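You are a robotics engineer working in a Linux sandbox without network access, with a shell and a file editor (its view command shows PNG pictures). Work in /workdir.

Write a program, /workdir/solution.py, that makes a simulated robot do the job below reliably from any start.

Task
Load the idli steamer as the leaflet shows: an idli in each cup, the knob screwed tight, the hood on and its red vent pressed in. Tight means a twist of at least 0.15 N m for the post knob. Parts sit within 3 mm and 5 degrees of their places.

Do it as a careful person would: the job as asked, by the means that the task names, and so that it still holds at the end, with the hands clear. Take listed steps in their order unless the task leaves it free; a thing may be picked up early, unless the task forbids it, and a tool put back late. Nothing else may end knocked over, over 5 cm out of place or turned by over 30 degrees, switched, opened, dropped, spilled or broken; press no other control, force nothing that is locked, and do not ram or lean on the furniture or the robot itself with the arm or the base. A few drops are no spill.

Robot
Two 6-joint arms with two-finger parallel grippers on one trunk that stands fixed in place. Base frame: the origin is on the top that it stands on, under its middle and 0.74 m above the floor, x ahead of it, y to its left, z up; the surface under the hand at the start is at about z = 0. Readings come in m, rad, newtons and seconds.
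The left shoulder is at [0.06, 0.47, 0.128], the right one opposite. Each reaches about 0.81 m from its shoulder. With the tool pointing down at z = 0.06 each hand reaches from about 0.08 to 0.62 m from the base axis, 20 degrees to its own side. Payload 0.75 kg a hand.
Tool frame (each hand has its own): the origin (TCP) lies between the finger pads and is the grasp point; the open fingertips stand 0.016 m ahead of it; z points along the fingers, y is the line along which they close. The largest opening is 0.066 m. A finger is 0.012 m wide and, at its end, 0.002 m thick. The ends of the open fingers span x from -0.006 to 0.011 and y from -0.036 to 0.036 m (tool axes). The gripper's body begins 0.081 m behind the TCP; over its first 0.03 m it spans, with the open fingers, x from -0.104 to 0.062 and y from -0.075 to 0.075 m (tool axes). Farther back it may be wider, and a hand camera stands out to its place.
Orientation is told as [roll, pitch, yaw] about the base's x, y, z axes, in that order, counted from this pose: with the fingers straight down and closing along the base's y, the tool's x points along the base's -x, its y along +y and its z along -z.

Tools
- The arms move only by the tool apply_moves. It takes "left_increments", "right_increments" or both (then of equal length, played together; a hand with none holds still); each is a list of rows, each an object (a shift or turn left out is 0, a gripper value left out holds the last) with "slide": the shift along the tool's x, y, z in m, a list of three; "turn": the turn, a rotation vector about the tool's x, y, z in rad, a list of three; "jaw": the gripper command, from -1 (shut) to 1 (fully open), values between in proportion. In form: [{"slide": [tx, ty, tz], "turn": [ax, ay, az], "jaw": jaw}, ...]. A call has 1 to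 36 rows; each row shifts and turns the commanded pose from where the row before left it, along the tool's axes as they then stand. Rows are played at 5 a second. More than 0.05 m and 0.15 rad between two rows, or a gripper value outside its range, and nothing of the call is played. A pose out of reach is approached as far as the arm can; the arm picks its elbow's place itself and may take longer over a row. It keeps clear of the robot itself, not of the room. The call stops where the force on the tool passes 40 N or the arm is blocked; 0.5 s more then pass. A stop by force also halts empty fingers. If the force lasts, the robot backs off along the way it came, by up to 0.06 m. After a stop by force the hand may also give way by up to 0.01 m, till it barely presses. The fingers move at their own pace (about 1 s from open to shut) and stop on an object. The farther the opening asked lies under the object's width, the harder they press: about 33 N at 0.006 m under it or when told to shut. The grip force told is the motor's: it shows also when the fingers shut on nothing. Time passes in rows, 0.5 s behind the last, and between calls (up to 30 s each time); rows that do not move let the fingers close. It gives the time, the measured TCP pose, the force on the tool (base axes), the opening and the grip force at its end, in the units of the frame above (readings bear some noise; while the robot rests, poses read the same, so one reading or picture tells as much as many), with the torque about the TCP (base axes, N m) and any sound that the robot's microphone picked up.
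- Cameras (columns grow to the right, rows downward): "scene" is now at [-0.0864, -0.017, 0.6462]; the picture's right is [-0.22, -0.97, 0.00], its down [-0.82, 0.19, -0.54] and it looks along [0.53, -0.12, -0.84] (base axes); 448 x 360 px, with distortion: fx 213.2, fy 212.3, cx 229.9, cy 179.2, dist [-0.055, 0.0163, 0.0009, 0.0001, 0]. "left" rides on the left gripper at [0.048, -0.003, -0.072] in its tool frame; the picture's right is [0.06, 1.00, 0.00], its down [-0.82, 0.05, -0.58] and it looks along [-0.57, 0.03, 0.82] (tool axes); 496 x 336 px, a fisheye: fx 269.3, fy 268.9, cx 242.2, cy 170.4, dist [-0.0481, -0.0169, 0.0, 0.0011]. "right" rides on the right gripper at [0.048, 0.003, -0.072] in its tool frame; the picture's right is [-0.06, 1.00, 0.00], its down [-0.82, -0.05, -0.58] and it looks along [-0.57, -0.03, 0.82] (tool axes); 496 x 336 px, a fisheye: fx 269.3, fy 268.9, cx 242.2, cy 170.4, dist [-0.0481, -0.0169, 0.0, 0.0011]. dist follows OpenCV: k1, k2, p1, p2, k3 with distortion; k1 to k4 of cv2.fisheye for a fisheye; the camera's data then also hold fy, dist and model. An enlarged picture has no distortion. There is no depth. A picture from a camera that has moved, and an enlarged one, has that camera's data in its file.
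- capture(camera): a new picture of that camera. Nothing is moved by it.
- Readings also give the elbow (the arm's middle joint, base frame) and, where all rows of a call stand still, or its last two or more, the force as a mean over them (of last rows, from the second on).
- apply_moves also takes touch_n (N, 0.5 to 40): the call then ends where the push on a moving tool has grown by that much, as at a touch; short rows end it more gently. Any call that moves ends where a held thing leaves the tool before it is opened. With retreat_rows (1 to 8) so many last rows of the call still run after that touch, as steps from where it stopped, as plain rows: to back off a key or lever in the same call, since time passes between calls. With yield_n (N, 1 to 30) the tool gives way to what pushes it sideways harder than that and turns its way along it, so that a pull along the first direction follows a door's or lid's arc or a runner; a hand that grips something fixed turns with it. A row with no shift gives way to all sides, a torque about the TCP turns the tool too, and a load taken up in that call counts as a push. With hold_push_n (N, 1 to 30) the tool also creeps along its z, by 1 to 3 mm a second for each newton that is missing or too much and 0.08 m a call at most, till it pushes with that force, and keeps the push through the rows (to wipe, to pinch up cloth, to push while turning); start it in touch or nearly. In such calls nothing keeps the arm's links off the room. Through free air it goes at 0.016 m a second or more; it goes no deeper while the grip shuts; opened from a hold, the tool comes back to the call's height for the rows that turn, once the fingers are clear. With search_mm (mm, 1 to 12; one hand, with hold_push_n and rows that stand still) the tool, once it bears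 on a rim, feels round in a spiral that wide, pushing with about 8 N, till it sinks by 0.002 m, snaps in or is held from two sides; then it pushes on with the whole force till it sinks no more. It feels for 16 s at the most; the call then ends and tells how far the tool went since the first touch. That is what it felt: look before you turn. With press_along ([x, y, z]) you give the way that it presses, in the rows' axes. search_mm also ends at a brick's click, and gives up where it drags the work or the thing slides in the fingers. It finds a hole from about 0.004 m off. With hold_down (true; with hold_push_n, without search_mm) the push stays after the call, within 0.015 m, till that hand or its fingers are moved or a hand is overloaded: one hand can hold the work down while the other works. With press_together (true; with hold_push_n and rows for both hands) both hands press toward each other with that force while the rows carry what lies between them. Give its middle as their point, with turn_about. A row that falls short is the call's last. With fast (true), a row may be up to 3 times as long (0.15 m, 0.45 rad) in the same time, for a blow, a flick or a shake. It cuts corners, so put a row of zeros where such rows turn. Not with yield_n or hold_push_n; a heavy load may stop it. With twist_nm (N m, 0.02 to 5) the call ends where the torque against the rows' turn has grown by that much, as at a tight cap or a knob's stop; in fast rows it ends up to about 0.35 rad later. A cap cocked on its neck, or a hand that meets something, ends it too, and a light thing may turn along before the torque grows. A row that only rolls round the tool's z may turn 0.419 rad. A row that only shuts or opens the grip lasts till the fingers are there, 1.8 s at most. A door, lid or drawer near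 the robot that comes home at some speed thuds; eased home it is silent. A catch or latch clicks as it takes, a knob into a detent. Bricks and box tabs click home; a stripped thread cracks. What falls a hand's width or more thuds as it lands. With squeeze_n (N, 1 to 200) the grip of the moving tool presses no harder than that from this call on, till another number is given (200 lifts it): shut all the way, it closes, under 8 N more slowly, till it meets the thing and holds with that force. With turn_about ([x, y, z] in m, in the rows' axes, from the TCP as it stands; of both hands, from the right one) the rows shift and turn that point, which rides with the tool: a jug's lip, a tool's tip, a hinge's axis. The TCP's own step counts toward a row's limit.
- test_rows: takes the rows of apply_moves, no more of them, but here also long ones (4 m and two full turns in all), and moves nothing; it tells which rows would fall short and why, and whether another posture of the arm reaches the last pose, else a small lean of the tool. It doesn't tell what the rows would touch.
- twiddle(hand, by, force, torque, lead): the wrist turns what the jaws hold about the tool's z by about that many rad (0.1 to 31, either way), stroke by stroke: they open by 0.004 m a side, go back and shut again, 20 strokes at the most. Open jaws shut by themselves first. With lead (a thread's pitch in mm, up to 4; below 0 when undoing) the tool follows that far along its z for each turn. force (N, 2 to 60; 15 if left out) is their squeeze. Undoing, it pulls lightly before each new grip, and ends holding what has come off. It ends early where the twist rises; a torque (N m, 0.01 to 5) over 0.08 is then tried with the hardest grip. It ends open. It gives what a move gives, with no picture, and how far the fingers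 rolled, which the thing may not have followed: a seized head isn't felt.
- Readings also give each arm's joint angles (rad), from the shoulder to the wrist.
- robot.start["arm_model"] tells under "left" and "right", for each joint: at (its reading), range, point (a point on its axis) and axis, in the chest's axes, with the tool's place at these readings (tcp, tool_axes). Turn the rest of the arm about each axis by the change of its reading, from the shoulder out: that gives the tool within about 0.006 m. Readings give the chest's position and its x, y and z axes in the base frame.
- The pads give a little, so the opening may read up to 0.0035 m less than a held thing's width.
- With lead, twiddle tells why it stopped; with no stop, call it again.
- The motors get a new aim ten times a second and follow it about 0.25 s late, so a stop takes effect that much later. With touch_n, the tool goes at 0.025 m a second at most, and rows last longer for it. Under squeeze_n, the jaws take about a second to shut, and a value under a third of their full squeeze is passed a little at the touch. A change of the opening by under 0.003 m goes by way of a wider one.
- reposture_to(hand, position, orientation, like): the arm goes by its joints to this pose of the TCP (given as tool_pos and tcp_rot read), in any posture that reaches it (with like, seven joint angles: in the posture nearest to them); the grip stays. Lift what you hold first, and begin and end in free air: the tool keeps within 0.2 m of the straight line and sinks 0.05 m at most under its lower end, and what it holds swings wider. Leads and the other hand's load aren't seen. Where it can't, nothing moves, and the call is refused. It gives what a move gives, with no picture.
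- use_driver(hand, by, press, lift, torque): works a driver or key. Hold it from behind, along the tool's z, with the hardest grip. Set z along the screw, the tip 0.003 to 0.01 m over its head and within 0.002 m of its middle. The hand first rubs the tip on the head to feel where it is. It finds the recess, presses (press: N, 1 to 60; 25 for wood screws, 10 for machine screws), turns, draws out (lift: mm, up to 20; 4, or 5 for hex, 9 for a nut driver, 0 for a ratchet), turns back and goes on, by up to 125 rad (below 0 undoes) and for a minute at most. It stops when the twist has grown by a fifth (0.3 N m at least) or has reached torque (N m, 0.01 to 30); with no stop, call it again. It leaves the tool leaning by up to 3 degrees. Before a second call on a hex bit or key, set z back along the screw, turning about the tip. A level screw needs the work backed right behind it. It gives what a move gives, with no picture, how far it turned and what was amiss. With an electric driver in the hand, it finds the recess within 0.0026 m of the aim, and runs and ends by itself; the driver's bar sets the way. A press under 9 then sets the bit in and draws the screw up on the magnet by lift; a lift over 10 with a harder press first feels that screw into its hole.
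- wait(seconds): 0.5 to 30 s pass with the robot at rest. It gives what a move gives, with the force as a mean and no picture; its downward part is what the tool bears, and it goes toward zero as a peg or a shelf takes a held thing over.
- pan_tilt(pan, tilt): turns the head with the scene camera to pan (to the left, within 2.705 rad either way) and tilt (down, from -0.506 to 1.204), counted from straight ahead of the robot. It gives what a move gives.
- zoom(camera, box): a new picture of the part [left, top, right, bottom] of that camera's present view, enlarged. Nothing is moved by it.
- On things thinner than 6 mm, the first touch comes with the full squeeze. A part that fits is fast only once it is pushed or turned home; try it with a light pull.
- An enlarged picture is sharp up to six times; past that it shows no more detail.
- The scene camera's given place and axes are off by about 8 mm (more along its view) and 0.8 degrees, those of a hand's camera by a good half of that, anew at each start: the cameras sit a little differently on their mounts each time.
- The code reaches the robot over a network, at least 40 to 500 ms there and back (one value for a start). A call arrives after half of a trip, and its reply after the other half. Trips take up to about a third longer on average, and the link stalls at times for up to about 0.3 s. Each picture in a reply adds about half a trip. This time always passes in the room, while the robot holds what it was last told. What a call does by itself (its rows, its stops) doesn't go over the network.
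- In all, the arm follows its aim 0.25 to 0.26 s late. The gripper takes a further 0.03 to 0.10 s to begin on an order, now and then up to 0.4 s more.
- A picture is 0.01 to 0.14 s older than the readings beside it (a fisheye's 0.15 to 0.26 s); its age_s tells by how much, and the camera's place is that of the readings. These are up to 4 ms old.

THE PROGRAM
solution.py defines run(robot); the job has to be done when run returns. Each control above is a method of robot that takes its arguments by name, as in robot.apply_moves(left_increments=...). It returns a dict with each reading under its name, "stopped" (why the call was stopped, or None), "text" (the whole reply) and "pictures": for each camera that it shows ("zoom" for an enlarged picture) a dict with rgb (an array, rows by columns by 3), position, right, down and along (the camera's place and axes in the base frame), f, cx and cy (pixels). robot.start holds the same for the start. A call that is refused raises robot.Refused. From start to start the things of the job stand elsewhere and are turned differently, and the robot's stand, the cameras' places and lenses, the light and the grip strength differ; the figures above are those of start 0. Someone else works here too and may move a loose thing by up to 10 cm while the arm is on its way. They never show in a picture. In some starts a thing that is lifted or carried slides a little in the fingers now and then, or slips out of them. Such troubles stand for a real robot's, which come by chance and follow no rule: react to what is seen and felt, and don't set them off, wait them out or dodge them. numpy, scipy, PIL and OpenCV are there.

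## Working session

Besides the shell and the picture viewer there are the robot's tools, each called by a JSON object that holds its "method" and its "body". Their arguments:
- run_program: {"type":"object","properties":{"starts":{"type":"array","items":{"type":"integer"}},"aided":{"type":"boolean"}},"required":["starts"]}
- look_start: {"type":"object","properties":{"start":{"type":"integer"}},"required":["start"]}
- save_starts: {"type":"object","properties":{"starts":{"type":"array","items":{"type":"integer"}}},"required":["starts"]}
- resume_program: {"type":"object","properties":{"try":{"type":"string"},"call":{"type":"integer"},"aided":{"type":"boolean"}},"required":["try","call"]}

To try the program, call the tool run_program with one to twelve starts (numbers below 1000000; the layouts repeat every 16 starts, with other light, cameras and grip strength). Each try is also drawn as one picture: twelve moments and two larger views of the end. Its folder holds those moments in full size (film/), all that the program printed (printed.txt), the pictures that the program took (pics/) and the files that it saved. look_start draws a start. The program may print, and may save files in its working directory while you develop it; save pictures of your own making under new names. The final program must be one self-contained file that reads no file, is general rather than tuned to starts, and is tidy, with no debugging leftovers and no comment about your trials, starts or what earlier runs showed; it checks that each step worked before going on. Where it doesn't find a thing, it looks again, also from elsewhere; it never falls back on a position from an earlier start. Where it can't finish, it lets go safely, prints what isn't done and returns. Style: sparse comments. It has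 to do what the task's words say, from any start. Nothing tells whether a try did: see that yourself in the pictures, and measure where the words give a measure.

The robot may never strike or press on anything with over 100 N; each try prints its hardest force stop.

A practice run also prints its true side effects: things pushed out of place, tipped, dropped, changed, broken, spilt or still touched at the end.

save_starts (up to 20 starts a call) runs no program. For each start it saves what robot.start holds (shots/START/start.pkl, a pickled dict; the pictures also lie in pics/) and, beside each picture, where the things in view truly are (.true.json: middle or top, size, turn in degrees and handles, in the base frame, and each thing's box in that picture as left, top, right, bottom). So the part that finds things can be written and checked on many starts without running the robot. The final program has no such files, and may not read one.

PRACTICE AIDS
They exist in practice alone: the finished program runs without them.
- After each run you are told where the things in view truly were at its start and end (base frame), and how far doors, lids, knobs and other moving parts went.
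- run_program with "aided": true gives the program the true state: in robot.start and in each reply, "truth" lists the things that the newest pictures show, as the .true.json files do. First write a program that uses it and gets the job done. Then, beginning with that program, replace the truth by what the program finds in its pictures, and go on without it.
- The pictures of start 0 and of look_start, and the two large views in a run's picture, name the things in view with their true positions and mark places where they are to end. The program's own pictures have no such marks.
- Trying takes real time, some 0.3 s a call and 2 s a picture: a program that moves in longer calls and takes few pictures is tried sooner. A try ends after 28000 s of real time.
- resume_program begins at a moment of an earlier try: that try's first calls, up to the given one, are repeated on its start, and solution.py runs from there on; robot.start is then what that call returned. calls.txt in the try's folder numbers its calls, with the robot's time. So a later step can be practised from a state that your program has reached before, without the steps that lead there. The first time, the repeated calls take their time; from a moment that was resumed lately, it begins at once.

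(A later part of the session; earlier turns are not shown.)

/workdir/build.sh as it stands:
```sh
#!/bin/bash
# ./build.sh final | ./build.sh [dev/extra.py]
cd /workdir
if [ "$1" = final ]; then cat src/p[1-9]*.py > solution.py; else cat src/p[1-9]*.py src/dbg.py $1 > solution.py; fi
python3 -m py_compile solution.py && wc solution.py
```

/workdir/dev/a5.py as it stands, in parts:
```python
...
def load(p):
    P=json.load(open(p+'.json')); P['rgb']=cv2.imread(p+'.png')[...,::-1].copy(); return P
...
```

```bash
cd /workdir && ./build.sh final && cp -r src tmp/src_v12 && cp solution.py tmp/final_v12.py && python3 dev/wrap.py; grep -nE "open\(|pickle|truth|log\(|imwrite|time\.|start [0-9]|trial" solution.py | grep -v "np.log" ; grep -n "print(" solution.py; grep -c "#" solution.py
```

```text
  2001  12795 101173 solution.py
1984:            print('%s: %s' % (action.__name__.replace('_', ' '), trouble))
2001:        print('Not done:', ', '.join(action.__name__.replace('_', ' ') for action in job.remaining()))
30
```

{"method": "run_program", "body": {"starts": [300,301,302,303,304,305]}}

```text
start 300: the program ran to its end; ended at 1140 s after 601 calls; force stops 0; side effects: none; picture: runs/054_start300/film.png
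truly, at the start (base frame, m): steamer dish middle [0.311, -0.123, 0.079], turned -90.0 degrees; idli mould middle [0.209, 0.056, 0.021], turned -92.0 degrees; idli middle [0.033, -0.13, 0.011], turned -167.0 degrees; idli middle [0.206, -0.379, 0.015], turned -92.0 degrees; idli middle [0.243, -0.458, 0.015], turned -92.0 degrees; idli mould middle [0.25, 0.217, 0.021], turned -55.0 degrees; idli middle [0.149, -0.078, 0.011], turned 120.0 degrees; idli middle [0.215, -0.282, 0.015], turned 107.0 degrees; idli middle [0.437, -0.45, 0.013], turned 128.0 degrees; idli mould middle [0.415, 0.227, 0.021], turned -110.0 degrees; idli middle [0.305, -0.278, 0.016], turned -75.0 degrees; idli middle [0.454, -0.2, 0.011], turned 153.0 degrees; idli middle [0.333, -0.455, 0.015], turned -55.0 degrees; steamer hood middle [0.46, 0.05, 0.088], turned -90.0 degrees; post knob middle [0.084, -0.23, 0.011], turned 159.0 degrees; steam vent middle [0.083, -0.314, 0.012], turned 2.0 degrees
truly, at the end (base frame, m): steamer dish middle [0.304, -0.129, 0.079], turned -90.0 degrees; idli mould middle [0.298, -0.129, 0.041], turned -91.0 degrees; idli middle [0.326, -0.166, 0.076], turned 165.0 degrees; idli middle [0.262, -0.127, 0.118], turned -137.0 degrees; idli middle [0.328, -0.091, 0.118], turned 161.0 degrees; idli mould middle [0.298, -0.129, 0.083], turned -91.0 degrees; idli middle [0.325, -0.166, 0.034], turned 104.0 degrees; idli middle [0.26, -0.128, 0.034], turned -170.0 degrees; idli middle [0.326, -0.165, 0.118], turned -78.0 degrees; idli mould middle [0.307, -0.123, 0.125], turned 149.0 degrees; idli middle [0.26, -0.127, 0.076], turned -22.0 degrees; steamer hood middle [0.303, -0.129, 0.11], turned -83.0 degrees; post knob middle [0.304, -0.129, 0.157],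 turned 112.0 degrees; steam vent middle [0.303, -0.129, 0.2], turned 107.0 degrees; filter lid middle [0.255, 0.395, 0.014], turned -90.0 degrees; steel platter middle [0.284, -0.381, 0.006], turned -92.0 degrees
fill cup: the idli is not where it was

start 301: the program ran to its end; ended at 855 s after 632 calls; force stops 0; side effects: none; picture: runs/054_start301/film.png
truly, at the start (base frame, m): steamer dish middle [0.375, -0.16, 0.079], turned -90.0 degrees; idli mould middle [0.279, 0.01, 0.021], turned -90.0 degrees; idli middle [0.176, -0.308, 0.013], turned -175.0 degrees; idli middle [0.308, -0.326, 0.016], turned 54.0 degrees; idli middle [0.512, -0.536, 0.011], turned -76.0 degrees; idli mould middle [0.3, 0.167, 0.021], turned -55.0 degrees; idli middle [0.515, -0.338, 0.011], turned 50.0 degrees; idli middle [0.266, -0.445, 0.015], turned -8.0 degrees; idli middle [0.338, -0.508, 0.015], turned -88.0 degrees; idli mould middle [0.469, 0.195, 0.021], turned -101.0 degrees; idli middle [0.508, -0.188, 0.011], turned 85.0 degrees; idli middle [0.504, -0.429, 0.011], turned 133.0 degrees; idli middle [0.39, -0.431, 0.015], turned -17.0 degrees; steamer hood middle [0.51, 0.0, 0.088], turned -90.0 degrees; post knob middle [0.149, -0.137, 0.011], turned 160.0 degrees; steam vent middle [0.16, 0.051, 0.012], turned -144.0 degrees
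truly, at the end (base frame, m): steamer dish middle [0.377, -0.158, 0.079], turned -89.0 degrees; idli mould middle [0.371, -0.157, 0.041], turned -89.0 degrees; idli middle [0.334, -0.158, 0.118], turned 132.0 degrees; idli middle [0.398, -0.119, 0.076], turned 112.0 degrees; idli middle [0.334, -0.158, 0.034], turned -24.0 degrees; idli mould middle [0.371, -0.158, 0.083], turned -89.0 degrees; idli middle [0.399, -0.194, 0.034], turned 91.0 degrees; idli middle [0.399, -0.119, 0.118], turned 104.0 degrees; idli middle [0.399, -0.194, 0.118], turned 2.0 degrees; idli mould middle [0.372, -0.158, 0.125], turned -89.0 degrees; idli middle [0.334, -0.158, 0.076], turned 98.0 degrees; idli middle [0.399, -0.195, 0.076], turned -155.0 degrees; idli middle [0.397, -0.119, 0.034], turned 167.0 degrees; steamer hood middle [0.51, 0.0, 0.088], turned -90.0 degrees; post knob middle [0.149, -0.137, 0.011], turned 160.0 degrees; steam vent middle [0.16, 0.051, 0.012], turned -144.0 degrees
stack mould: the mould is not in the fingers
check tier: an idli does not sit in its cup
check tier: an idli does not sit in its cup
check tier: an idli does not sit in its cup
check tier: an idli does not sit in its cup
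check tier: an idli does not sit in its cup
check tier: an idli does not sit in its cup
check tier: an idli does not sit in its cup
Not done: fill cup, check tier, set knob, screw knob, put hood, press vent

start 302: the program ran to its end; ended at 1096 s after 612 calls; force stops 0; side effects: none; picture: runs/054_start302/film.png
truly, at the start (base frame, m): steamer dish middle [0.325, -0.11, 0.079], turned -90.0 degrees; idli mould middle [0.229, 0.06, 0.021], turned -90.0 degrees; idli middle [0.202, -0.468, 0.015], turned -6.0 degrees; idli middle [0.121, -0.354, 0.011], turned 63.0 degrees; idli middle [0.088, -0.194, 0.011], turned -157.0 degrees; idli mould middle [0.25, 0.217, 0.021], turned -55.0 degrees; idli middle [0.226, -0.262, 0.015], turned 121.0 degrees; idli middle [0.452, -0.478, 0.011], turned -171.0 degrees; idli middle [0.464, -0.159, 0.011], turned 87.0 degrees; idli mould middle [0.427, 0.227, 0.021], turned -97.0 degrees; idli middle [0.342, -0.348, 0.015], turned -27.0 degrees; idli middle [0.31, -0.466, 0.015], turned 85.0 degrees; idli middle [0.47, -0.301, 0.011], turned 73.0 degrees; steamer hood middle [0.46, 0.05, 0.088], turned -90.0 degrees; post knob middle [0.086, -0.078, 0.011], turned 77.0 degrees; steam vent middle [0.191, -0.078, 0.012], turned -13.0 degrees
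truly, at the end (base frame, m): steamer dish middle [0.329, -0.11, 0.079], turned -91.0 degrees; idli mould middle [0.324, -0.109, 0.041], turned -91.0 degrees; idli middle [0.352, -0.073, 0.118], turned -115.0 degrees; idli middle [0.286, -0.107, 0.118], turned 126.0 degrees; idli middle [0.285, -0.109, 0.076], turned 141.0 degrees; idli mould middle [0.323, -0.11, 0.083], turned -91.0 degrees; idli middle [0.351, -0.072, 0.076], turned 153.0 degrees; idli middle [0.287, -0.108, 0.034], turned -130.0 degrees; idli middle [0.351, -0.072, 0.034], turned -118.0 degrees; idli mould middle [0.333, -0.105, 0.125], turned 148.0 degrees; idli middle [0.35, -0.147, 0.076], turned 41.0 degrees; idli middle [0.351, -0.149, 0.118], turned 171.0 degrees; idli middle [0.352, -0.146, 0.034], turned 113.0 degrees; steamer hood middle [0.329, -0.11, 0.11], turned -91.0 degrees; post knob middle [0.329, -0.11, 0.157], turned 25.0 degrees; steam vent middle [0.329, -0.11, 0.2], turned 1.0 degrees

start 303: the program ran to its end; ended at 1094 s after 663 calls; force stops 0; side effects: none; picture: runs/054_start303/film.png
truly, at the start (base frame, m): steamer dish middle [0.325, -0.11, 0.079], turned -90.0 degrees; idli mould middle [0.229, 0.06, 0.021], turned -90.0 degrees; idli middle [0.271, -0.271, 0.015], turned -88.0 degrees; idli middle [0.225, -0.395, 0.015], turned -3.0 degrees; idli middle [0.319, -0.37, 0.015], turned 165.0 degrees; idli mould middle [0.25, 0.217, 0.021], turned -55.0 degrees; idli middle [0.07, -0.177, 0.011], turned 87.0 degrees; idli middle [0.463, -0.253, 0.011], turned -135.0 degrees; idli middle [0.454, -0.356, 0.011], turned 129.0 degrees; idli mould middle [0.415, 0.227, 0.021], turned -110.0 degrees; idli middle [0.287, -0.469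, 0.016], turned 10.0 degrees; idli middle [0.083, -0.3, 0.011], turned -136.0 degrees; idli middle [0.368, -0.443, 0.015], turned -90.0 degrees; steamer hood middle [0.46, 0.05, 0.088], turned -90.0 degrees; post knob middle [0.122, -0.014, 0.011], turned -124.0 degrees; steam vent middle [0.141, -0.11, 0.012], turned -149.0 degrees
truly, at the end (base frame, m): steamer dish middle [0.315, -0.126, 0.079], turned -90.0 degrees; idli mould middle [0.309, -0.127, 0.041], turned -90.0 degrees; idli middle [0.27, -0.128, 0.034], turned -12.0 degrees; idli middle [0.271, -0.126, 0.118], turned 105.0 degrees; idli middle [0.27, -0.126, 0.076], turned 171.0 degrees; idli mould middle [0.309, -0.127, 0.083], turned -90.0 degrees; idli middle [0.337, -0.09, 0.076], turned 77.0 degrees; idli middle [0.337, -0.165, 0.034], turned -99.0 degrees; idli middle [0.336, -0.089, 0.034], turned -52.0 degrees; idli mould middle [0.318, -0.122, 0.125], turned 149.0 degrees; idli middle [0.336, -0.165, 0.118], turned 111.0 degrees; idli middle [0.337, -0.089, 0.118], turned 36.0 degrees; idli middle [0.335, -0.163, 0.076], turned -12.0 degrees; steamer hood middle [0.314, -0.127, 0.11], turned -89.0 degrees; post knob middle [0.315, -0.126, 0.157], turned 152.0 degrees; steam vent middle [0.314, -0.127, 0.2], turned -154.0 degrees
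check tier: an idli does not sit in its cup
press vent: the vent did not snap in

start 304: the program ran to its end; ended at 1095 s after 570 calls; force stops 0; side effects: none; picture: runs/054_start304/film.png
truly, at the start (base frame, m): steamer dish middle [0.4, -0.222, 0.079], turned -95.0 degrees; idli mould middle [0.279, -0.04, 0.021], turned -90.0 degrees; idli middle [0.307, -0.391, 0.015], turned -17.0 degrees; idli middle [0.185, -0.346, 0.013], turned -63.0 degrees; idli middle [0.495, -0.427, 0.013], turned 153.0 degrees; idli mould middle [0.3, 0.117, 0.021], turned -55.0 degrees; idli middle [0.119, -0.229, 0.011], turned -82.0 degrees; idli middle [0.34, -0.465, 0.015], turned -90.0 degrees; idli middle [0.41, -0.541, 0.015], turned 166.0 degrees; idli mould middle [0.469, 0.123, 0.021], turned -97.0 degrees; idli middle [0.405, -0.385, 0.015], turned 92.0 degrees; idli middle [0.418, -0.465, 0.015], turned -90.0 degrees; idli middle [0.028, -0.307, 0.011], turned -42.0 degrees; steamer hood middle [0.51, -0.05, 0.088], turned -90.0 degrees; post knob middle [0.249, -0.161, 0.011], turned 43.0 degrees; steam vent middle [0.534, -0.34, 0.012], turned -64.0 degrees
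truly, at the end (base frame, m): steamer dish middle [0.391, -0.228, 0.079], turned -96.0 degrees; idli mould middle [0.385, -0.227, 0.041], turned -96.0 degrees; idli middle [0.408, -0.266, 0.076], turned -48.0 degrees; idli middle [0.409, -0.268, 0.034], turned -115.0 degrees; idli middle [0.348, -0.223, 0.034], turned -175.0 degrees; idli mould middle [0.384, -0.227, 0.083], turned -96.0 degrees; idli middle [0.415, -0.194, 0.118], turned -63.0 degrees; idli middle [0.407, -0.267, 0.118], turned -112.0 degrees; idli middle [0.416, -0.193, 0.034], turned 92.0 degrees; idli mould middle [0.385, -0.227, 0.125], turned -97.0 degrees; idli middle [0.415, -0.194, 0.076], turned 177.0 degrees; idli middle [0.348, -0.222, 0.076], turned -53.0 degrees; idli middle [0.347, -0.222, 0.118], turned -167.0 degrees; steamer hood middle [0.391, -0.228, 0.11], turned -102.0 degrees; post knob middle [0.391, -0.228, 0.157], turned 36.0 degrees; steam vent middle [0.391, -0.228, 0.2], turned -32.0 degrees
check tier: an idli does not sit in its cup

start 305: the program ran to its end; ended at 1185 s after 619 calls; force stops 0; side effects: none; picture: runs/054_start305/film.png
truly, at the start (base frame, m): steamer dish middle [0.375, -0.16, 0.079], turned -90.0 degrees; idli mould middle [0.279, 0.01, 0.021], turned -90.0 degrees; idli middle [0.521, -0.496, 0.011], turned -162.0 degrees; idli middle [0.24, -0.46, 0.015], turned 163.0 degrees; idli middle [0.065, -0.185, 0.011], turned -143.0 degrees; idli mould middle [0.3, 0.167, 0.021], turned -55.0 degrees; idli middle [0.512, -0.184, 0.011], turned 76.0 degrees; idli middle [0.264, -0.324, 0.015], turned -99.0 degrees; idli middle [0.44, -0.392, 0.015], turned -91.0 degrees; idli mould middle [0.463, 0.194, 0.021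], turned -100.0 degrees; idli middle [0.338, -0.416, 0.015], turned 102.0 degrees; idli middle [0.528, -0.374, 0.011], turned -79.0 degrees; idli middle [0.412, -0.31, 0.016], turned -141.0 degrees; steamer hood middle [0.51, 0.0, 0.088], turned -90.0 degrees; post knob middle [0.221, -0.097, 0.011], turned -2.0 degrees; steam vent middle [0.157, -0.086, 0.012], turned 61.0 degrees
truly, at the end (base frame, m): steamer dish middle [0.367, -0.167, 0.079], turned -92.0 degrees; idli mould middle [0.362, -0.166, 0.041], turned -92.0 degrees; idli middle [0.324, -0.165, 0.034], turned -108.0 degrees; idli middle [0.392, -0.13, 0.118], turned 56.0 degrees; idli middle [0.388, -0.205, 0.118], turned -154.0 degrees; idli mould middle [0.361, -0.167, 0.083], turned -92.0 degrees; idli middle [0.39, -0.13, 0.034], turned -125.0 degrees; idli middle [0.389, -0.204, 0.034], turned -143.0 degrees; idli middle [0.324, -0.165, 0.076], turned -57.0 degrees; idli mould middle [0.371, -0.162, 0.125], turned 147.0 degrees; idli middle [0.325, -0.164, 0.118], turned 123.0 degrees; idli middle [0.388, -0.205, 0.076], turned -25.0 degrees; idli middle [0.39, -0.13, 0.076], turned -76.0 degrees; steamer hood middle [0.367, -0.167, 0.11], turned -91.0 degrees; post knob middle [0.367, -0.167, 0.157], turned -43.0 degrees; steam vent middle [0.367, -0.167, 0.2], turned 33.0 degrees
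calibrate: the left arm was stopped: stopped in row 19 (left hand): the arm was blocked; the commanded pose is now the measured one
```

```bash
cd /workdir; ./build.sh; ls runs/054_start301/pics | grep png | tail -42 | tr '\n' ' '; echo; tail -5 runs/054_start301/calls.txt; head -30 runs/054_start305/calls.txt | tr '\n' ';'; ls runs/054_start305/pics | grep png | head -30 | tr '\n' ' '; ls runs/054_start305/film
```

```text
  2134  13384 109742 solution.py
565_zoom.png 567_zoom.png 568_right.png 577_zoom.png 580_right.png 582_zoom.png 586_zoom.png 587_zoom.png 588_zoom.png 589_zoom.png 590_zoom.png 591_zoom.png 593_zoom.png 595_zoom.png 602_zoom.png 604_zoom.png 605_right.png 613_zoom.png 616_right.png 618_zoom.png 622_zoom.png 623_zoom.png 624_zoom.png 625_zoom.png 626_zoom.png 627_zoom.png 629_zoom.png 631_zoom.png 640_zoom.png 642_zoom.png 643_right.png 651_zoom.png 654_right.png 656_zoom.png 669_zoom.png 673_zoom.png 674_zoom.png 675_zoom.png 676_zoom.png 677_zoom.png 678_zoom.png 680_zoom.png 
628 846.1 s zoom
629 846.2 s zoom
630 850.4 s apply_moves
631 850.5 s zoom
632 854.6 s apply_moves
1 2.1 s apply_moves;2 7.3 s apply_moves;3 8.5 s apply_moves;4 9.8 s apply_moves;5 12.4 s apply_moves;6 16.1 s apply_moves;7 18.5 s apply_moves;8 20.1 s apply_moves;9 22.7 s apply_moves;10 24.1 s pan_tilt;11 24.4 s capture;12 24.9 s zoom;13 25.4 s zoom;14 25.9 s zoom;15 26.4 s zoom;16 26.8 s zoom;17 27.3 s zoom;18 32.6 s apply_moves;19 33.0 s capture;20 36.4 s apply_moves;21 36.8 s capture;22 42.4 s apply_moves;23 42.6 s capture;24 48.2 s apply_moves;25 48.5 s capture;26 53.5 s apply_moves;27 53.9 s capture;28 59.8 s apply_moves;29 64.7 s apply_moves;30 65.0 s capture;000_left.png 000_right.png 000_scene.png 015_scene.png 016_zoom.png 017_zoom.png 018_zoom.png 019_zoom.png 020_zoom.png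 021_zoom.png 024_left.png 026_left.png 029_left.png 032_left.png 035_left.png 039_right.png 042_right.png 045_right.png 048_right.png 050_right.png 053_right.png 056_right.png 059_right.png 062_zoom.png 063_zoom.png 064_zoom.png 065_zoom.png 066_zoom.png 067_zoom.png 070_zoom.png 00_0s.png
01_33s.png
02_73s.png
03_137s.png
04_197s.png
05_279s.png
06_387s.png
07_530s.png
08_697s.png
09_869s.png
10_1018s.png
11_1185s.png
```

{"method": "run_program", "body": {"starts": [301,305], "aided": true}}

```text
start 301: the program ran to its end; ended at 918 s after 542 calls; force stops 0; side effects: none; picture: runs/055_start301/film.png
truly, at the start (base frame, m): steamer dish middle [0.375, -0.16, 0.079], turned -90.0 degrees; idli mould middle [0.279, 0.01, 0.021], turned -90.0 degrees; idli middle [0.176, -0.308, 0.013], turned -175.0 degrees; idli middle [0.308, -0.326, 0.016], turned 54.0 degrees; idli middle [0.512, -0.536, 0.011], turned -76.0 degrees; idli mould middle [0.3, 0.167, 0.021], turned -55.0 degrees; idli middle [0.515, -0.338, 0.011], turned 50.0 degrees; idli middle [0.266, -0.445, 0.015], turned -8.0 degrees; idli middle [0.338, -0.508, 0.015], turned -88.0 degrees; idli mould middle [0.469, 0.195, 0.021], turned -101.0 degrees; idli middle [0.508, -0.188, 0.011], turned 85.0 degrees; idli middle [0.504, -0.429, 0.011], turned 133.0 degrees; idli middle [0.39, -0.431, 0.015], turned -17.0 degrees; steamer hood middle [0.51, 0.0, 0.088], turned -90.0 degrees; post knob middle [0.149, -0.137, 0.011], turned 160.0 degrees; steam vent middle [0.16, 0.051, 0.012], turned -144.0 degrees
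truly, at the end (base frame, m): steamer dish middle [0.364, -0.167, 0.079], turned -91.0 degrees; idli mould middle [0.357, -0.167, 0.041], turned -91.0 degrees; idli middle [0.32, -0.167, 0.118], turned 115.0 degrees; idli middle [0.386, -0.13, 0.076], turned 116.0 degrees; idli middle [0.384, -0.205, 0.076], turned -4.0 degrees; idli mould middle [0.358, -0.167, 0.083], turned -92.0 degrees; idli middle [0.383, -0.205, 0.034], turned 89.0 degrees; idli middle [0.386, -0.13, 0.118], turned 99.0 degrees; idli middle [0.383, -0.205, 0.118], turned -3.0 degrees; idli mould middle [0.366, -0.162, 0.125], turned 148.0 degrees; idli middle [0.32, -0.165, 0.076], turned 85.0 degrees; idli middle [0.319, -0.166, 0.034], turned 173.0 degrees; idli middle [0.385, -0.129, 0.034], turned 169.0 degrees; steamer hood middle [0.364, -0.167, 0.11], turned -91.0 degrees; post knob middle [0.364, -0.167, 0.157], turned 109.0 degrees; steam vent middle [0.364, -0.167, 0.2], turned 177.0 degrees

start 305: the program ran to its end; ended at 1178 s after 608 calls; force stops 0; side effects: none; picture: runs/055_start305/film.png
truly, at the start (base frame, m): steamer dish middle [0.375, -0.16, 0.079], turned -90.0 degrees; idli mould middle [0.279, 0.01, 0.021], turned -90.0 degrees; idli middle [0.521, -0.496, 0.011], turned -162.0 degrees; idli middle [0.24, -0.46, 0.015], turned 163.0 degrees; idli middle [0.065, -0.185, 0.011], turned -143.0 degrees; idli mould middle [0.3, 0.167, 0.021], turned -55.0 degrees; idli middle [0.512, -0.184, 0.011], turned 76.0 degrees; idli middle [0.264, -0.324, 0.015], turned -99.0 degrees; idli middle [0.44, -0.392, 0.015], turned -91.0 degrees; idli mould middle [0.463, 0.194, 0.021], turned -100.0 degrees; idli middle [0.338, -0.416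, 0.015], turned 102.0 degrees; idli middle [0.528, -0.374, 0.011], turned -79.0 degrees; idli middle [0.412, -0.31, 0.016], turned -141.0 degrees; steamer hood middle [0.51, 0.0, 0.088], turned -90.0 degrees; post knob middle [0.221, -0.097, 0.011], turned -2.0 degrees; steam vent middle [0.157, -0.086, 0.012], turned 61.0 degrees
truly, at the end (base frame, m): steamer dish middle [0.364, -0.165, 0.079], turned -86.0 degrees; idli mould middle [0.358, -0.165, 0.041], turned -87.0 degrees; idli middle [0.388, -0.201, 0.076], turned -83.0 degrees; idli middle [0.385, -0.127, 0.118], turned 61.0 degrees; idli middle [0.387, -0.201, 0.118], turned -148.0 degrees; idli mould middle [0.358, -0.165, 0.083], turned -87.0 degrees; idli middle [0.383, -0.125, 0.034], turned -117.0 degrees; idli middle [0.388, -0.201, 0.034], turned -138.0 degrees; idli middle [0.321, -0.167, 0.076], turned -54.0 degrees; idli mould middle [0.367, -0.159, 0.125], turned 153.0 degrees; idli middle [0.321, -0.167, 0.118], turned 126.0 degrees; idli middle [0.321, -0.167, 0.034], turned -31.0 degrees; idli middle [0.385, -0.126, 0.076], turned -75.0 degrees; steamer hood middle [0.365, -0.165, 0.11], turned -88.0 degrees; post knob middle [0.364, -0.165, 0.157], turned -37.0 degrees; steam vent middle [0.365, -0.165, 0.2], turned 33.0 degrees
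calibrate: the left arm was stopped: stopped in row 19 (left hand): the arm was blocked; the commanded pose is now the measured one
calibrate: the left arm was stopped: stopped in row 14 (left hand): the arm was blocked; the commanded pose is now the measured one
calibrate: the left arm was stopped: out of reach
```

```bash
cd /workdir; head -24 runs/055_start305/dbg.txt | cut -c1-230; python3 - <<'E'
import pickle,numpy as np
np.set_printoptions(precision=2,suppress=True,linewidth=200)
R=pickle.load(open('runs/055_start305/rec.pkl','rb'))
for c in R['calls'][:11]: print(c['call'],c['t'],c['side'],c['q'],c['command'],np.array(c['F']))
E
grep -nE "^(LOW|HIGH|SHOULDER)" src/p1_geom.py; sed -n '/^def forward/,$p' src/p1_geom.py; cat runs/055_start305/pics/000_left.json | head -c 600; python3 view.py 3 560 1 runs/055_start305/pics/000_scene.png runs/055_start305/pics/000_left.png runs/055_start305/film/00_0s.png
```

```text
   0.0  snapshot 0
   0.0  > calibrate
   7.3      ## apply_moves stopped in row 19 (left hand): the arm was blocked; the commanded pose is now the measured one stops so far: 1|stopped in row 19 (left hand): the arm was blocked; the commanded pose is now the measured o
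   7.3    !! TROUBLE the left arm was stopped: stopped in row 19 (left hand): the arm was blocked; the commanded pose is now the measured one
   7.3  snapshot 2
   7.3  > recover
   8.5     ## apply_moves None stops so far: 1
   9.8     ## apply_moves None stops so far: 1
   9.8  snapshot 4
   9.8  > calibrate
  12.4     ## apply_moves None stops so far: 1
  16.6      ## apply_moves stopped in row 14 (left hand): the arm was blocked; the commanded pose is now the measured one stops so far: 2|stopped in row 14 (left hand): the arm was blocked; the commanded pose is now the measured o
  16.6    !! TROUBLE the left arm was stopped: stopped in row 14 (left hand): the arm was blocked; the commanded pose is now the measured one
  16.6  snapshot 6
  16.6  > recover
  17.8     ## apply_moves None stops so far: 2
  19.1     ## apply_moves None stops so far: 2
  19.1  snapshot 8
  19.1  > calibrate
  20.1     ## apply_moves None left hand out of reach, approached as far as the arm can: row 1 (row 1: joint 3, 5 at its end (1 is at the shoulder); short by 0.003 m and 0.0 rad)|stops so far: 2
  20.1   !! TROUBLE the left arm was stopped: out of reach
  20.1  snapshot 9
  20.1  > recover
  21.4     ## apply_moves None stops so far: 2
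1 2.1 left [-1.13  0.84  0.03  0.    2.21 -1.12] [-1.13  0.93  0.14 -0.    2.11 -1.12] [ 0.1 -1.3 -2.9]
2 7.3 left [-0.38  0.87  0.04 -0.03  2.21 -0.4 ] [-1.13  0.45  0.76  0.    1.8  -1.12] [-0.5  0.7 -2.7]
3 8.5 left [-0.38  0.87  0.04 -0.03  2.21 -0.4 ] [-0.38  0.87  0.04 -0.03  2.21 -0.4 ] [ 3.6 -1.2  2. ]
4 9.8 right [ 0.22 -0.1   1.42 -0.    1.83  0.22] [ 0.23 -0.1   1.42 -0.    1.84  0.22] [-0.1  1.1  0.3]
5 12.4 left [-0.38  0.71  0.04 -0.04  2.21 -0.41] [-0.38  0.87  0.04 -0.03  2.21 -0.4 ] [ 1.3 -0.3 -0.9]
6 16.6 left [-0.27  0.78  0.03 -0.02  2.22 -0.28] [-0.38  0.33  0.76 -0.03  1.85 -0.4 ] [-4.6  2.1 -4.2]
7 17.8 left [-0.27  0.78  0.03 -0.02  2.22 -0.28] [-0.27  0.78  0.03 -0.02  2.22 -0.28] [-3.3  1.3 -4. ]
8 19.1 right [ 0.22 -0.1   1.42  0.    1.83  0.22] [ 0.23 -0.1   1.42 -0.    1.84  0.22] [0.2 0.1 0.1]
9 20.1 left [-0.27  0.78  0.03 -0.02  2.21 -0.28] [-0.27  0.78  0.03 -0.02  2.22 -0.28] [-2.8  0.4 -4.2]
10 21.4 left [-0.27  0.78  0.03 -0.02  2.21 -0.28] [-0.27  0.78  0.03 -0.02  2.21 -0.28] [-2.2  1.3 -3.4]
11 22.6 right [ 0.22 -0.1   1.42  0.    1.83  0.22] [ 0.23 -0.1   1.42 -0.    1.84  0.22] [0.1 0.4 0.1]
101:SHOULDER = {'left': np.array([.06, .47, .128]), 'right': np.array([.06, -.47, .128])}
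103:LOW = np.array([-3.05, -1.81, .035, -3.05, 0, -3.05])
104:HIGH = np.array([3.05, 1.22, 3.1, 3.05, 2.19, 3.05])
def forward(q):
    """Tool pose seen from the shoulder."""
    return elbow(q) @ shift(FORE) @ turn('x', q[..., 3]) @ turn('y', q[..., 4]) @ turn('x', q[..., 5]) @ FLANGE


def inverse(T):
    """Joint angles for a tool pose seen from the shoulder; NaN where it is out of reach."""
    W = T @ inv(FLANGE)
    x, y, z = np.moveaxis(W[..., :3, 3], -1, 0)
    r, a = np.hypot(x, y), np.hypot(CRANK, UPPER)
    d = np.hypot(r, z)
    with np.errstate(invalid='ignore'):
        rise = np.arctan2(z, r) + np.arccos((a * a + d * d - FORE ** 2) / (2 * a * d))
    swing, lift = np.arctan2(y, x), np.arctan2(UPPER, CRANK) - rise
    pitch = -np.arctan2(z - a * np.sin(rise), r - a * np.cos(rise))
    M = turn('y', -pitch) @ turn('z', -swing) @ W
    return np.stack([swing, lift, pitch - lift + np.pi / 2, np.arctan2(M[..., 1, 0], -M[..., 2, 0]),
                     np.arccos(np.clip(M[..., 0, 0], -1, 1)), np.arctan2(M[..., 0, 1], M[..., 0, 2])], -1)


def strain(q):
    """Cost of a posture; infinite at a limit, at full stretch or with a straight wrist."""
    room = np.minimum(q - LOW, HIGH - q) - [.05, .05, .5, .1, .22, .1]
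    cost = (ramp(room, .3, 0) ** 2).sum(-1) + .03 * (q[..., 3] ** 2 + q[..., 5] ** 2)
    return np.where((room > 0).all(-1), cost, np.inf)

{"position": [0.2427, -0.0147, 0.2755], "right": [-0.0554, 0.9978, 0.0361], "down": [0.8256, 0.0255, 0.5637], "along": [0.5615, 0.061, -0.8252], "f": 269.3, "cx": 242.2, "cy": 170.4, "fy": 268.9, "dist": [-0.0481, -0.0169, 0.0, 0.0011], "model": "fisheye", "age_s": 0.225}
```

```bash
cd /workdir && cat src/p3_vision.py
```

```text
# ------------------------------------------------------------------ vision

WOOD = np.array([109, 92, 73])      # the table's colour, to which all pictures are balanced


def stated_pose(picture):
    T = shift(*picture['position'])
    u, _, v = np.linalg.svd(np.c_[picture['right'], picture['down'], picture['along']])
    T[:3, :3] = u @ v
    return T


class Cam:
    def __init__(self, picture, pose, gain=1):
        self.pose, self.model, self.k = pose, picture.get('model'), picture.get('dist')
        self.f = np.array([picture['f'], picture.get('fy', picture['f'])])
        self.centre = np.array([picture['cx'], picture['cy']])
        self.rgb = cv2.GaussianBlur((picture['rgb'] * gain).astype(np.float32), (0, 0), .7)
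        self.size = np.array(self.rgb.shape[1::-1])
        self.blind = np.ones(self.rgb.shape[:2], np.uint8)
        self.blind[3:-3, 3:-3] = 0
        if self.model == 'fisheye':
            self.blind[norm(np.indices(self.size).T - self.centre) > 235] = 1

    def project(self, X):
        C = (np.asarray(X) - self.pose[:3, 3]) @ self.pose[:3, :3]
        if self.model == 'fisheye':
            r = norm(C[..., :2]) + 1e-12
            t = np.minimum(np.arctan2(r, C[..., 2]), 1.45)
            xy = C[..., :2] * (t * np.polyval([*self.k[::-1], 1], t * t) / r)[..., None]
        else:
            xy = C[..., :2] / np.maximum(C[..., 2:], .02 * norm(C)[..., None])
            if self.model == 'radial':
                k1, k2, p1, p2, k3 = self.k
                r2 = (xy ** 2).sum(-1, keepdims=True)
                xy = xy * (np.polyval([k3, k2, k1, 1], r2) + 2 * (xy * [p2, p1]).sum(-1, keepdims=True)) + r2 * [p2, p1]
        return xy * self.f + self.centre

    def read(self, uv):
        """Colours at the pixels uv, and whether each can be trusted."""
        flat = uv.reshape(-1, 2).astype(np.float32)
        grid = np.resize(flat, (len(flat) // 512 + 1, 512, 2))
        rgb = cv2.remap(self.rgb, grid, None, cv2.INTER_LINEAR, borderMode=cv2.BORDER_REPLICATE)
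        x, y = np.moveaxis(np.clip(uv + .5, 0, self.size - 1).astype(int), -1, 0)
        return rgb.reshape(-1, 3)[:len(flat)].reshape(uv.shape[:-1] + (3,)), self.blind[y, x] == 0

    def balance(self, places):
        """Takes the cast of light and camera out of the picture, judged by the table at places; returns the gains."""
        rgb, seen = self.read(self.project(places))
        light = np.log(rgb[seen] + 1)
        shade = light.mean(-1, keepdims=True)
        gain = WOOD / np.exp(np.median(light - shade, 0) + np.median(shade)) if seen.sum() > 20 else np.ones(3)
        self.rgb *= gain
        return gain

    def cover(self, X, rim=.0012):
        """Marks the outline of the points X as not to be used."""
        hull = cv2.convexHull(self.project(X).round().astype(np.int32))
        cv2.fillPoly(self.blind, [hull], 1)
        cv2.polylines(self.blind, [hull], True, 1, int(2 * rim * self.f[0] / norm(X.mean(0) - self.pose[:3, 3])) + 3)

    def box(self, X):
        """The part of the picture to enlarge for the points X; None if that is most of it."""
        uv = np.clip(self.project(X), 0, self.size)
        middle, half = (uv.min(0) + uv.max(0)) / 2, max(np.ptp(uv, axis=0).max() / 2, 45)
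        if half > 150:
            return None
        middle = np.clip(middle, half, self.size - half)
        return [int(v) for v in np.r_[middle - half, middle + half]]


def tint(rgb, colour):
    """How well each pixel fits a named colour, from 0 to 1."""
    a, b = np.moveaxis(np.diff(np.log(rgb + 4), axis=-1), -1, 0)
    if colour == 'green':
        return ramp(a, .03, .2) * ramp(b, -.03, -.18)
    if colour == 'orange':
        return ramp(a + b, -.55, -.85) * ramp(a, -.2, -.33) * ramp(b, -.12, -.28)
    if colour == 'red':
        return ramp(a, -.35, -.55) * ramp(b - .5 * a, -.1, .1)
    if colour == 'white':
        return ramp(a, -.2, -.13) * ramp(a, .14, .08) * ramp(rgb.max(-1), 35, 60)
    if colour == 'dark':
        return ramp(rgb.max(-1), 95, 60)
    return np.ones_like(a)


def likeness(cam, kind, places, blur):
    """How much the picture looks as if the part stood upright at each of the places."""
    view = unit(places + kind.middle - cam.pose[:3, 3])
    across = unit(np.cross(view, [0, 1e-6, 1]))
    ring = circle(28)
    out = ring[:, :1] * across[:, None] + ring[:, 1:2] * np.cross(view, across)[:, None]
    reach = norm(out[..., :2])[..., None] * kind.rings[:, 0] + out[..., 2:] * kind.rings[:, 1]
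    radius, height = kind.rings[reach.argmax(-1)].transpose(2, 0, 1)
    rim = places[:, None] + np.dstack([unit(out[..., :2]) * radius[..., None], height])
    (inner, seen), (outer, also) = (cam.read(cam.project(rim + out * side * blur)) for side in (-1, 1))
    seen &= also
    own = tint(inner, kind.shape.colour)
    if kind is CAKE:
        core = cam.read(cam.project((rim + rim.mean(1, keepdims=True)) / 2))[0]
        score = tint(core, 'white') * (.5 + .5 * own) * ramp(norm(np.log((inner + 20) / (outer + 20))), .02, .16)
        score *= ramp(np.median(core.mean(-1), 1) / (np.median(outer.mean(-1), 1) + 1), .6, .85)[:, None]
    else:
        score = own - tint(outer, kind.shape.colour)
    return (score * seen).sum(1) / np.maximum(seen.sum(1), 14)


def grid(middle, half, pitch):
    x, y = np.meshgrid(*[np.arange(-h, h + 1e-9, p) for h, p in np.broadcast(np.broadcast_to(half, 2), pitch)])
    return np.c_[x.ravel(), y.ravel(), np.zeros(x.size)] + middle


def seek(cam, kind, middle, half, count=1, allowed=None):
    """The best few (score, place) for the part within half of middle, at middle's height."""
    places = grid(middle, half, 1.3 * kind.blur)
    rgb, seen = cam.read(cam.project(places[:, None] + .5 * kind.hull[-24::6] + .5 * kind.hull[-24:].mean(0)))
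    if kind is not DISH:
        places = places[((tint(rgb, kind.shape.colour) * seen).sum(1) > .5 * np.maximum(seen.sum(1), 1))]
    if allowed is not None:
        places = places[allowed(places)]
    found = []
    score = likeness(cam, kind, places, 1.3 * kind.blur) if len(places) else np.zeros(0)
    while len(found) < count and (score > .2).any():
        near = grid(places[score.argmax()], kind.blur, kind.blur / 3)
        fine = likeness(cam, kind, near, kind.blur) + likeness(cam, kind, near, kind.blur / 2)
        found.append((fine.max() / 2, near[fine.argmax()]))
        score[norm(places - found[-1][1]) < 1.5 * kind.rings[:, 0].max()] = 0
    return sorted(found, key=lambda f: -f[0])


def mould_pose(cam, place):
    """The mould at place, turned so that its cups lie under the three lobes in the picture."""
    ring = circle(72)
    rgb, seen = cam.read(cam.project(place + np.multiply.outer([.066, .069, .072], ring) + [0, 0, CUP_RIM * MM]))
    share = tint(rgb, 'orange')
    share = ((share - share[seen].mean()) * seen).sum(0) if seen.any() else np.zeros(72)
    return shift(*place) @ turn('z', np.angle(-share @ (ring[:, 0] + 1j * ring[:, 1]) ** 3) / 3)


def measure(cam, shape, T, reach, others):
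    """Seeks each edge of the shape along its normal in the picture, up to reach pixels away."""
    eye = cam.pose[:3, 3]
    X, tangent, out, rim = shape.outline(put(inv(T), eye))
    uv = cam.project(put(T, X))
    k = cam.read(uv)[1] & (rim | (reach < 5 and shape.colour != 'white'))
    for other, U in others:
        k[k] = ~other.hides(put(inv(U) @ T, X[k]), put(inv(U), eye))
    X, tangent, out, rim, uv = X[k], tangent[k], out[k], rim[k], uv[k]
    along = unit(cam.project(put(T, X + tangent * 1e-4)) - uv)
    normal = along[:, ::-1] * [1, -1]
    normal *= np.where(((cam.project(put(T, X + out * 1e-4)) - uv) * normal).sum(1) < 0, -1, 1)[:, None]
    s = np.arange(-reach - 3, reach + 4)
    profile = uv[:, None, None] + s[:, None, None] * normal[:, None, None]
    rgb, seen = cam.read(profile + np.c_[[-1.2, 0, 1.2]] * along[:, None, None])
    rgb, own = rgb.mean(2), tint(rgb.mean(2), shape.colour)
    change, hue = rgb[:, 2:] - rgb[:, :-2], unit(rgb[:, 1:-1])
    if shape.colour == 'green':     # about as bright as the table: a change of colour counts for more than one of shade
        change = 2 * change - 1.4 * hue * (change * hue).sum(-1, keepdims=True)
    slope = norm(change)
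    before, peak, after = slope[:, 1:-3], slope[:, 2:-2], slope[:, 3:-1]
    contrast = peak / (rgb[:, 3:-3].mean(2) + 30)
    inner, outer = own[:, :-6], own[:, 6:]
    if shape.glossy:                # its flanks mirror what is round them
        inner, outer = np.maximum(inner, .4), np.where(rim[:, None], outer, np.maximum(outer, .4))
    apart = 1.05 - outer if reach >= 5 and shape.colour != 'white' else 1.3 - .3 * outer
    score = (np.sqrt(contrast) * (peak >= before) * (peak > after) * (contrast > .012) * seen[:, 3:-3, 1]
             * inner * np.where(rim[:, None], apart, outer) * np.exp(-.8 * (s[3:-3] / reach) ** 2))
    best = np.arange(len(X)), score.argmax(1)
    offset = s[3:-3][best[1]] + .5 * (before - after)[best] / np.minimum((before - 2 * peak + after)[best], -1e-6)
    weight = np.minimum(1, contrast[best] / .08) * (score[best] > .04)
    return cam, X, normal, uv + normal * np.where(weight > 0, offset, 9)[:, None], weight, rim


def sharpness(cam, shape, T):
    """How much the picture changes across the shape's edges."""
    X, tangent, _, _ = shape.outline(put(inv(T), cam.pose[:3, 3]))
    uv = cam.project(put(T, X))
    normal = unit(cam.project(put(T, X + tangent * 1e-4)) - uv)[:, ::-1] * [1, -1]
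    rgb, seen = cam.read(uv[:, None] + np.c_[[-1.5, 1.5]] * normal[:, None])
    return np.minimum(norm(rgb[:, 0] - rgb[:, 1]), 8) @ seen.all(1) / max(seen.all(1).sum(), 1)


def narrowing(cam, place, doubt):
    """Search widths in pixels for a pose that may be off by doubt."""
    first = np.clip(doubt * cam.f[0] / norm(place - cam.pose[:3, 3]), 4, 40)
    return np.geomspace(first, 2 if cam.f[0] < 400 else 3, 7).round().astype(int)


class Fit:
    """The pose T at which the shape's edges lie on those in the pictures.

    prior: how far it may be from the first guess, along and about the axes of pivot. share: the part of
    its silhouette that was found. strength: the same, with faint edges counting less. information: how
    firmly the pictures fix the pose.
    """

    def __init__(self, cams, shape, T, reaches, prior, others=(), pivot=EYE):
        guess, stiff, back = T @ pivot, np.diag(1 / np.square(prior)), inv(pivot)
        for reach in reaches:
            self.marks = [measure(cam, shape, T, reach, others) for cam in cams]
            weight = np.concatenate([m[4] for m in self.marks]) / max(1, reach / 3) ** 2
            for scale in reach / np.array([2, 3, 4, 4]):
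                r = self.misfit(T)
                J = np.array([(self.misfit(T @ pivot @ step(d * 1e-5) @ back) - r) / 1e-5 for d in np.eye(6)]).T
                w = weight / (1 + (r / scale) ** 2) ** 2
                self.information = J.T @ (J * w[:, None])
                pull = J.T @ (w * r) + stiff @ gap(inv(guess) @ T @ pivot)
                T = T @ pivot @ step(-np.linalg.solve(self.information + stiff, pull)) @ back
        rim = np.concatenate([m[5] for m in self.marks])
        self.T, self.count = T, rim.sum()
        found = (np.abs(self.misfit(T)) < .6 * reaches[-1]) * rim / max(self.count, 12)
        self.share, self.strength = found.sum(), found @ np.concatenate([m[4] for m in self.marks])
        self.good = self.share > (.7 if shape.glossy or shape.colour == 'white' else .55)

    def weights(self, doubt, place, angle):
        """Scales an error of the pose by how well it is known, with a floor for its place and angle."""
        spread = doubt * inv(self.information + np.eye(6)) + np.diag(np.square([place] * 3 + [angle] * 3))
        return np.linalg.cholesky(inv(spread)).T

    def misfit(self, T):
        return np.concatenate([((cam.project(put(T, X)) - goal) * normal).sum(1)
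                               for cam, X, normal, goal, _, _ in self.marks])
```

```bash
cd /workdir && P=runs/054_start301/pics && python3 view.py 3 500 1 $P/680_zoom.png $P/669_zoom.png $P/656_zoom.png $P/631_zoom.png $P/618_zoom.png $P/654_right.png && cat $P/669_zoom.json && sed -n 25,40p runs/055_start305/dbg.txt | cut -c1-200; python3 - <<'E'
import pickle,numpy as np,glob
np.set_printoptions(precision=2,suppress=True,linewidth=200)
R=pickle.load(open('runs/055_start305/rec.pkl','rb'))
for c in R['calls'][11:16]: print(c['call'],c['t'],c['side'],c['q'],c['command'],np.array(c['F']))
for f in sorted(glob.glob('shots/*/start.pkl')):
    s=pickle.load(open(f,'rb'))
    for side in ('left','right'):
        q=np.array(s[side+'_joint angles'])
        if q[3]<.75 or q[5]>2.1: print(f,side,q,np.array(s[side+'_tool_pos']))
print(len(glob.glob('shots/*/start.pkl')))
E
sed -n 98,112p src/p1_geom.py
```

```text
{"position": [0.3391, -0.1766, 0.3205], "right": [-0.648, 0.7616, -0.0014], "down": [0.634, 0.5404, 0.5531], "along": [0.4221, 0.3575, -0.8331], "f": 463.4, "cx": 236.1, "cy": 396.9, "age_s": 0.228}  22.6     ## apply_moves None stops so far: 2
  22.6  snapshot 11
  22.6  > calibrate
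  25.3     ## apply_moves None stops so far: 2
  29.1      ## apply_moves None stops so far: 2
  29.1   go left at [300. 420. 300.] yaw -0 tilt -0 off [ -71.8   15.3 -112. ]
  31.3      ## apply_moves None stops so far: 2
  31.3   go right at [ 300. -470.  300.] yaw -0 tilt -0 off [-1.4  0.6 -0.9]
  31.3   > survey
  32.8      ## apply_moves None stops so far: 2
  35.4       ## apply_moves None stops so far: 2
  35.4    go left at [300. 420. 300.] yaw -0 tilt -0 off [-4.7  2.8 -3.5]
  36.8      detect dish 1 of 1 [(array([ 376. , -151.6]), np.float64(0.9))]
  45.4       ## apply_moves None stops so far: 2
  45.4    go left at [426.5 228.2 135.5] yaw -33 tilt 20 off [ 0.9 -0.6 -2.3]
  49.1       ## apply_moves None stops so far: 2
12 25.3 left [-0.27  0.75  0.04 -0.02  2.21 -0.28] [-0.27  0.78  0.03 -0.02  2.21 -0.28] [ 4.6 -1.2  4.8]
13 29.1 left [-0.2  -0.64  2.26 -0.    1.5  -0.2 ] [-0.27  0.41  0.76 -0.02  1.85 -0.28] [3.  0.1 2.5]
14 31.3 right [-0.   -0.37  1.71  0.01  1.8  -0.  ] [ 0.23 -0.1   1.42 -0.    1.84  0.22] [3.1 0.  2.8]
15 32.8 left [-0.22 -0.86  2.37  0.    1.44 -0.22] [-0.2  -0.62  2.26  0.    1.52 -0.2 ] [1.5 0.1 1.9]
16 35.4 left [-0.2  -0.37  1.72 -0.    1.79 -0.2 ] [-0.2  -0.85  2.37 -0.    1.46 -0.2 ] [-2.1  0.5 -2.3]
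shots/1005/start.pkl left [1.12 0.76 0.   0.43 0.   1.97 1.11] [ 0.29 -0.    0.22]
shots/1006/start.pkl left [1.12 0.84 0.   0.26 0.   2.05 1.12] [ 0.29 -0.01  0.22]
shots/1009/start.pkl left [1.1  0.59 0.   0.74 0.   1.83 1.1 ] [0.29 0.02 0.22]
shots/1010/start.pkl left [0.98 0.72 0.   0.51 0.   1.93 0.97] [0.35 0.04 0.22]
shots/1012/start.pkl left [0.98 0.75 0.   0.45 0.   1.96 0.98] [0.35 0.03 0.22]
shots/1015/start.pkl left [0.97 0.67 0.   0.59 0.   1.9  0.97] [0.35 0.04 0.22]
shots/1021/start.pkl left [1.11 0.67 0.   0.6  0.   1.89 1.11] [0.29 0.01 0.22]
shots/1022/start.pkl left [1.1  0.62 0.   0.69 0.   1.85 1.1 ] [0.29 0.02 0.22]
shots/1024/start.pkl left [1.12 0.74 0.   0.46 0.   1.95 1.11] [ 0.29 -0.    0.22]
shots/1025/start.pkl left [1.12 0.85 0.   0.26 0.   2.05 1.12] [ 0.29 -0.01  0.22]
shots/1026/start.pkl left [0.96 0.6  0.   0.72 0.   1.84 0.96] [0.35 0.05 0.22]
shots/1028/start.pkl left [1.11 0.68 0.   0.58 0.   1.9  1.11] [0.29 0.01 0.22]
shots/1030/start.pkl left [1.1  0.6  0.   0.72 0.   1.84 1.1 ] [0.29 0.02 0.22]
shots/1031/start.pkl left [1.1  0.59 0.   0.74 0.   1.83 1.1 ] [0.29 0.02 0.22]
shots/1037/start.pkl left [1.11 0.64 0.   0.65 0.   1.87 1.1 ] [0.29 0.01 0.22]
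shots/1038/start.pkl left [1.12 0.76 0.   0.43 0.   1.97 1.11] [ 0.29 -0.    0.22]
shots/1041/start.pkl left [1.11 0.68 0.   0.58 0.   1.9  1.11] [0.29 0.01 0.22]
shots/1042/start.pkl left [1.1  0.6  0.   0.72 0.   1.84 1.1 ] [0.29 0.02 0.22]
shots/1046/start.pkl left [1.1  0.59 0.   0.73 0.   1.83 1.1 ] [0.29 0.02 0.22]
shots/1047/start.pkl left [0.95 0.55 0.   0.71 0.   1.9  0.94] [0.34 0.07 0.24]
shots/1052/start.pkl left [1.12 0.76 0.   0.42 0.   1.97 1.11] [ 0.29 -0.    0.22]
shots/1053/start.pkl left [1.12 0.77 0.   0.41 0.   1.98 1.11] [ 0.29 -0.    0.22]
shots/1058/start.pkl left [0.98 0.78 0.   0.4  0.   1.98 0.98] [0.35 0.03 0.22]
shots/116/start.pkl left [1.12 0.82 0.   0.31 0.   2.03 1.12] [ 0.29 -0.01  0.22]
shots/117/start.pkl left [1.12 0.83 0.   0.29 0.   2.04 1.12] [ 0.29 -0.01  0.22]
shots/12/start.pkl left [1.13 0.84 0.   0.26 0.   2.05 1.12] [ 0.29 -0.01  0.22]
shots/13/start.pkl left [1.12 0.76 0.   0.44 0.   1.97 1.11] [ 0.29 -0.    0.22]
shots/130/start.pkl left [1.11 0.64 0.   0.66 0.   1.87 1.1 ] [0.29 0.01 0.22]
shots/132/start.pkl left [1.09 0.64 0.   0.49 0.   2.02 1.09] [0.29 0.03 0.26]
shots/135/start.pkl left [0.96 0.61 0.   0.71 0.   1.84 0.96] [0.35 0.05 0.22]
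shots/138/start.pkl left [1.12 0.77 0.   0.42 0.   1.98 1.11] [ 0.29 -0.    0.22]
shots/139/start.pkl left [1.12 0.76 0.   0.44 0.   1.97 1.11] [ 0.29 -0.    0.22]
shots/14/start.pkl left [1.11 0.68 0.   0.57 0.   1.9  1.11] [0.29 0.01 0.22]
shots/141/start.pkl left [1.12 0.79 0.   0.36 0.   2.   1.12] [ 0.29 -0.01  0.22]
shots/142/start.pkl left [1.12 0.71 0.   0.52 0.   1.93 1.11] [0.29 0.   0.22]
shots/146/start.pkl left [0.96 0.59 0.   0.73 0.   1.84 0.96] [0.35 0.06 0.22]
shots/2/start.pkl left [1.12 0.8  0.   0.36 0.   2.   1.12] [ 0.29 -0.01  0.22]
shots/4/start.pkl left [1.1  0.59 0.   0.73 0.   1.83 1.1 ] [0.29 0.02 0.22]
shots/7/start.pkl left [0.95 0.54 0.   0.74 0.   1.88 0.94] [0.34 0.07 0.24]
96

# -------------------------------------------------------------- kinematics

SHOULDER = {'left': np.array([.06, .47, .128]), 'right': np.array([.06, -.47, .128])}
UPPER, CRANK, FORE, WRIST = .3, .05955, .3, .1997
LOW = np.array([-3.05, -1.81, .035, -3.05, 0, -3.05])
HIGH = np.array([3.05, 1.22, 3.1, 3.05, 2.19, 3.05])
FLANGE = shift(WRIST) @ turn('y', np.pi / 2)


def elbow(q):
    return turn('z', q[..., 0]) @ turn('y', q[..., 1]) @ shift(CRANK, 0, UPPER) @ turn('y', q[..., 2] - np.pi / 2)


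def forward(q):
```

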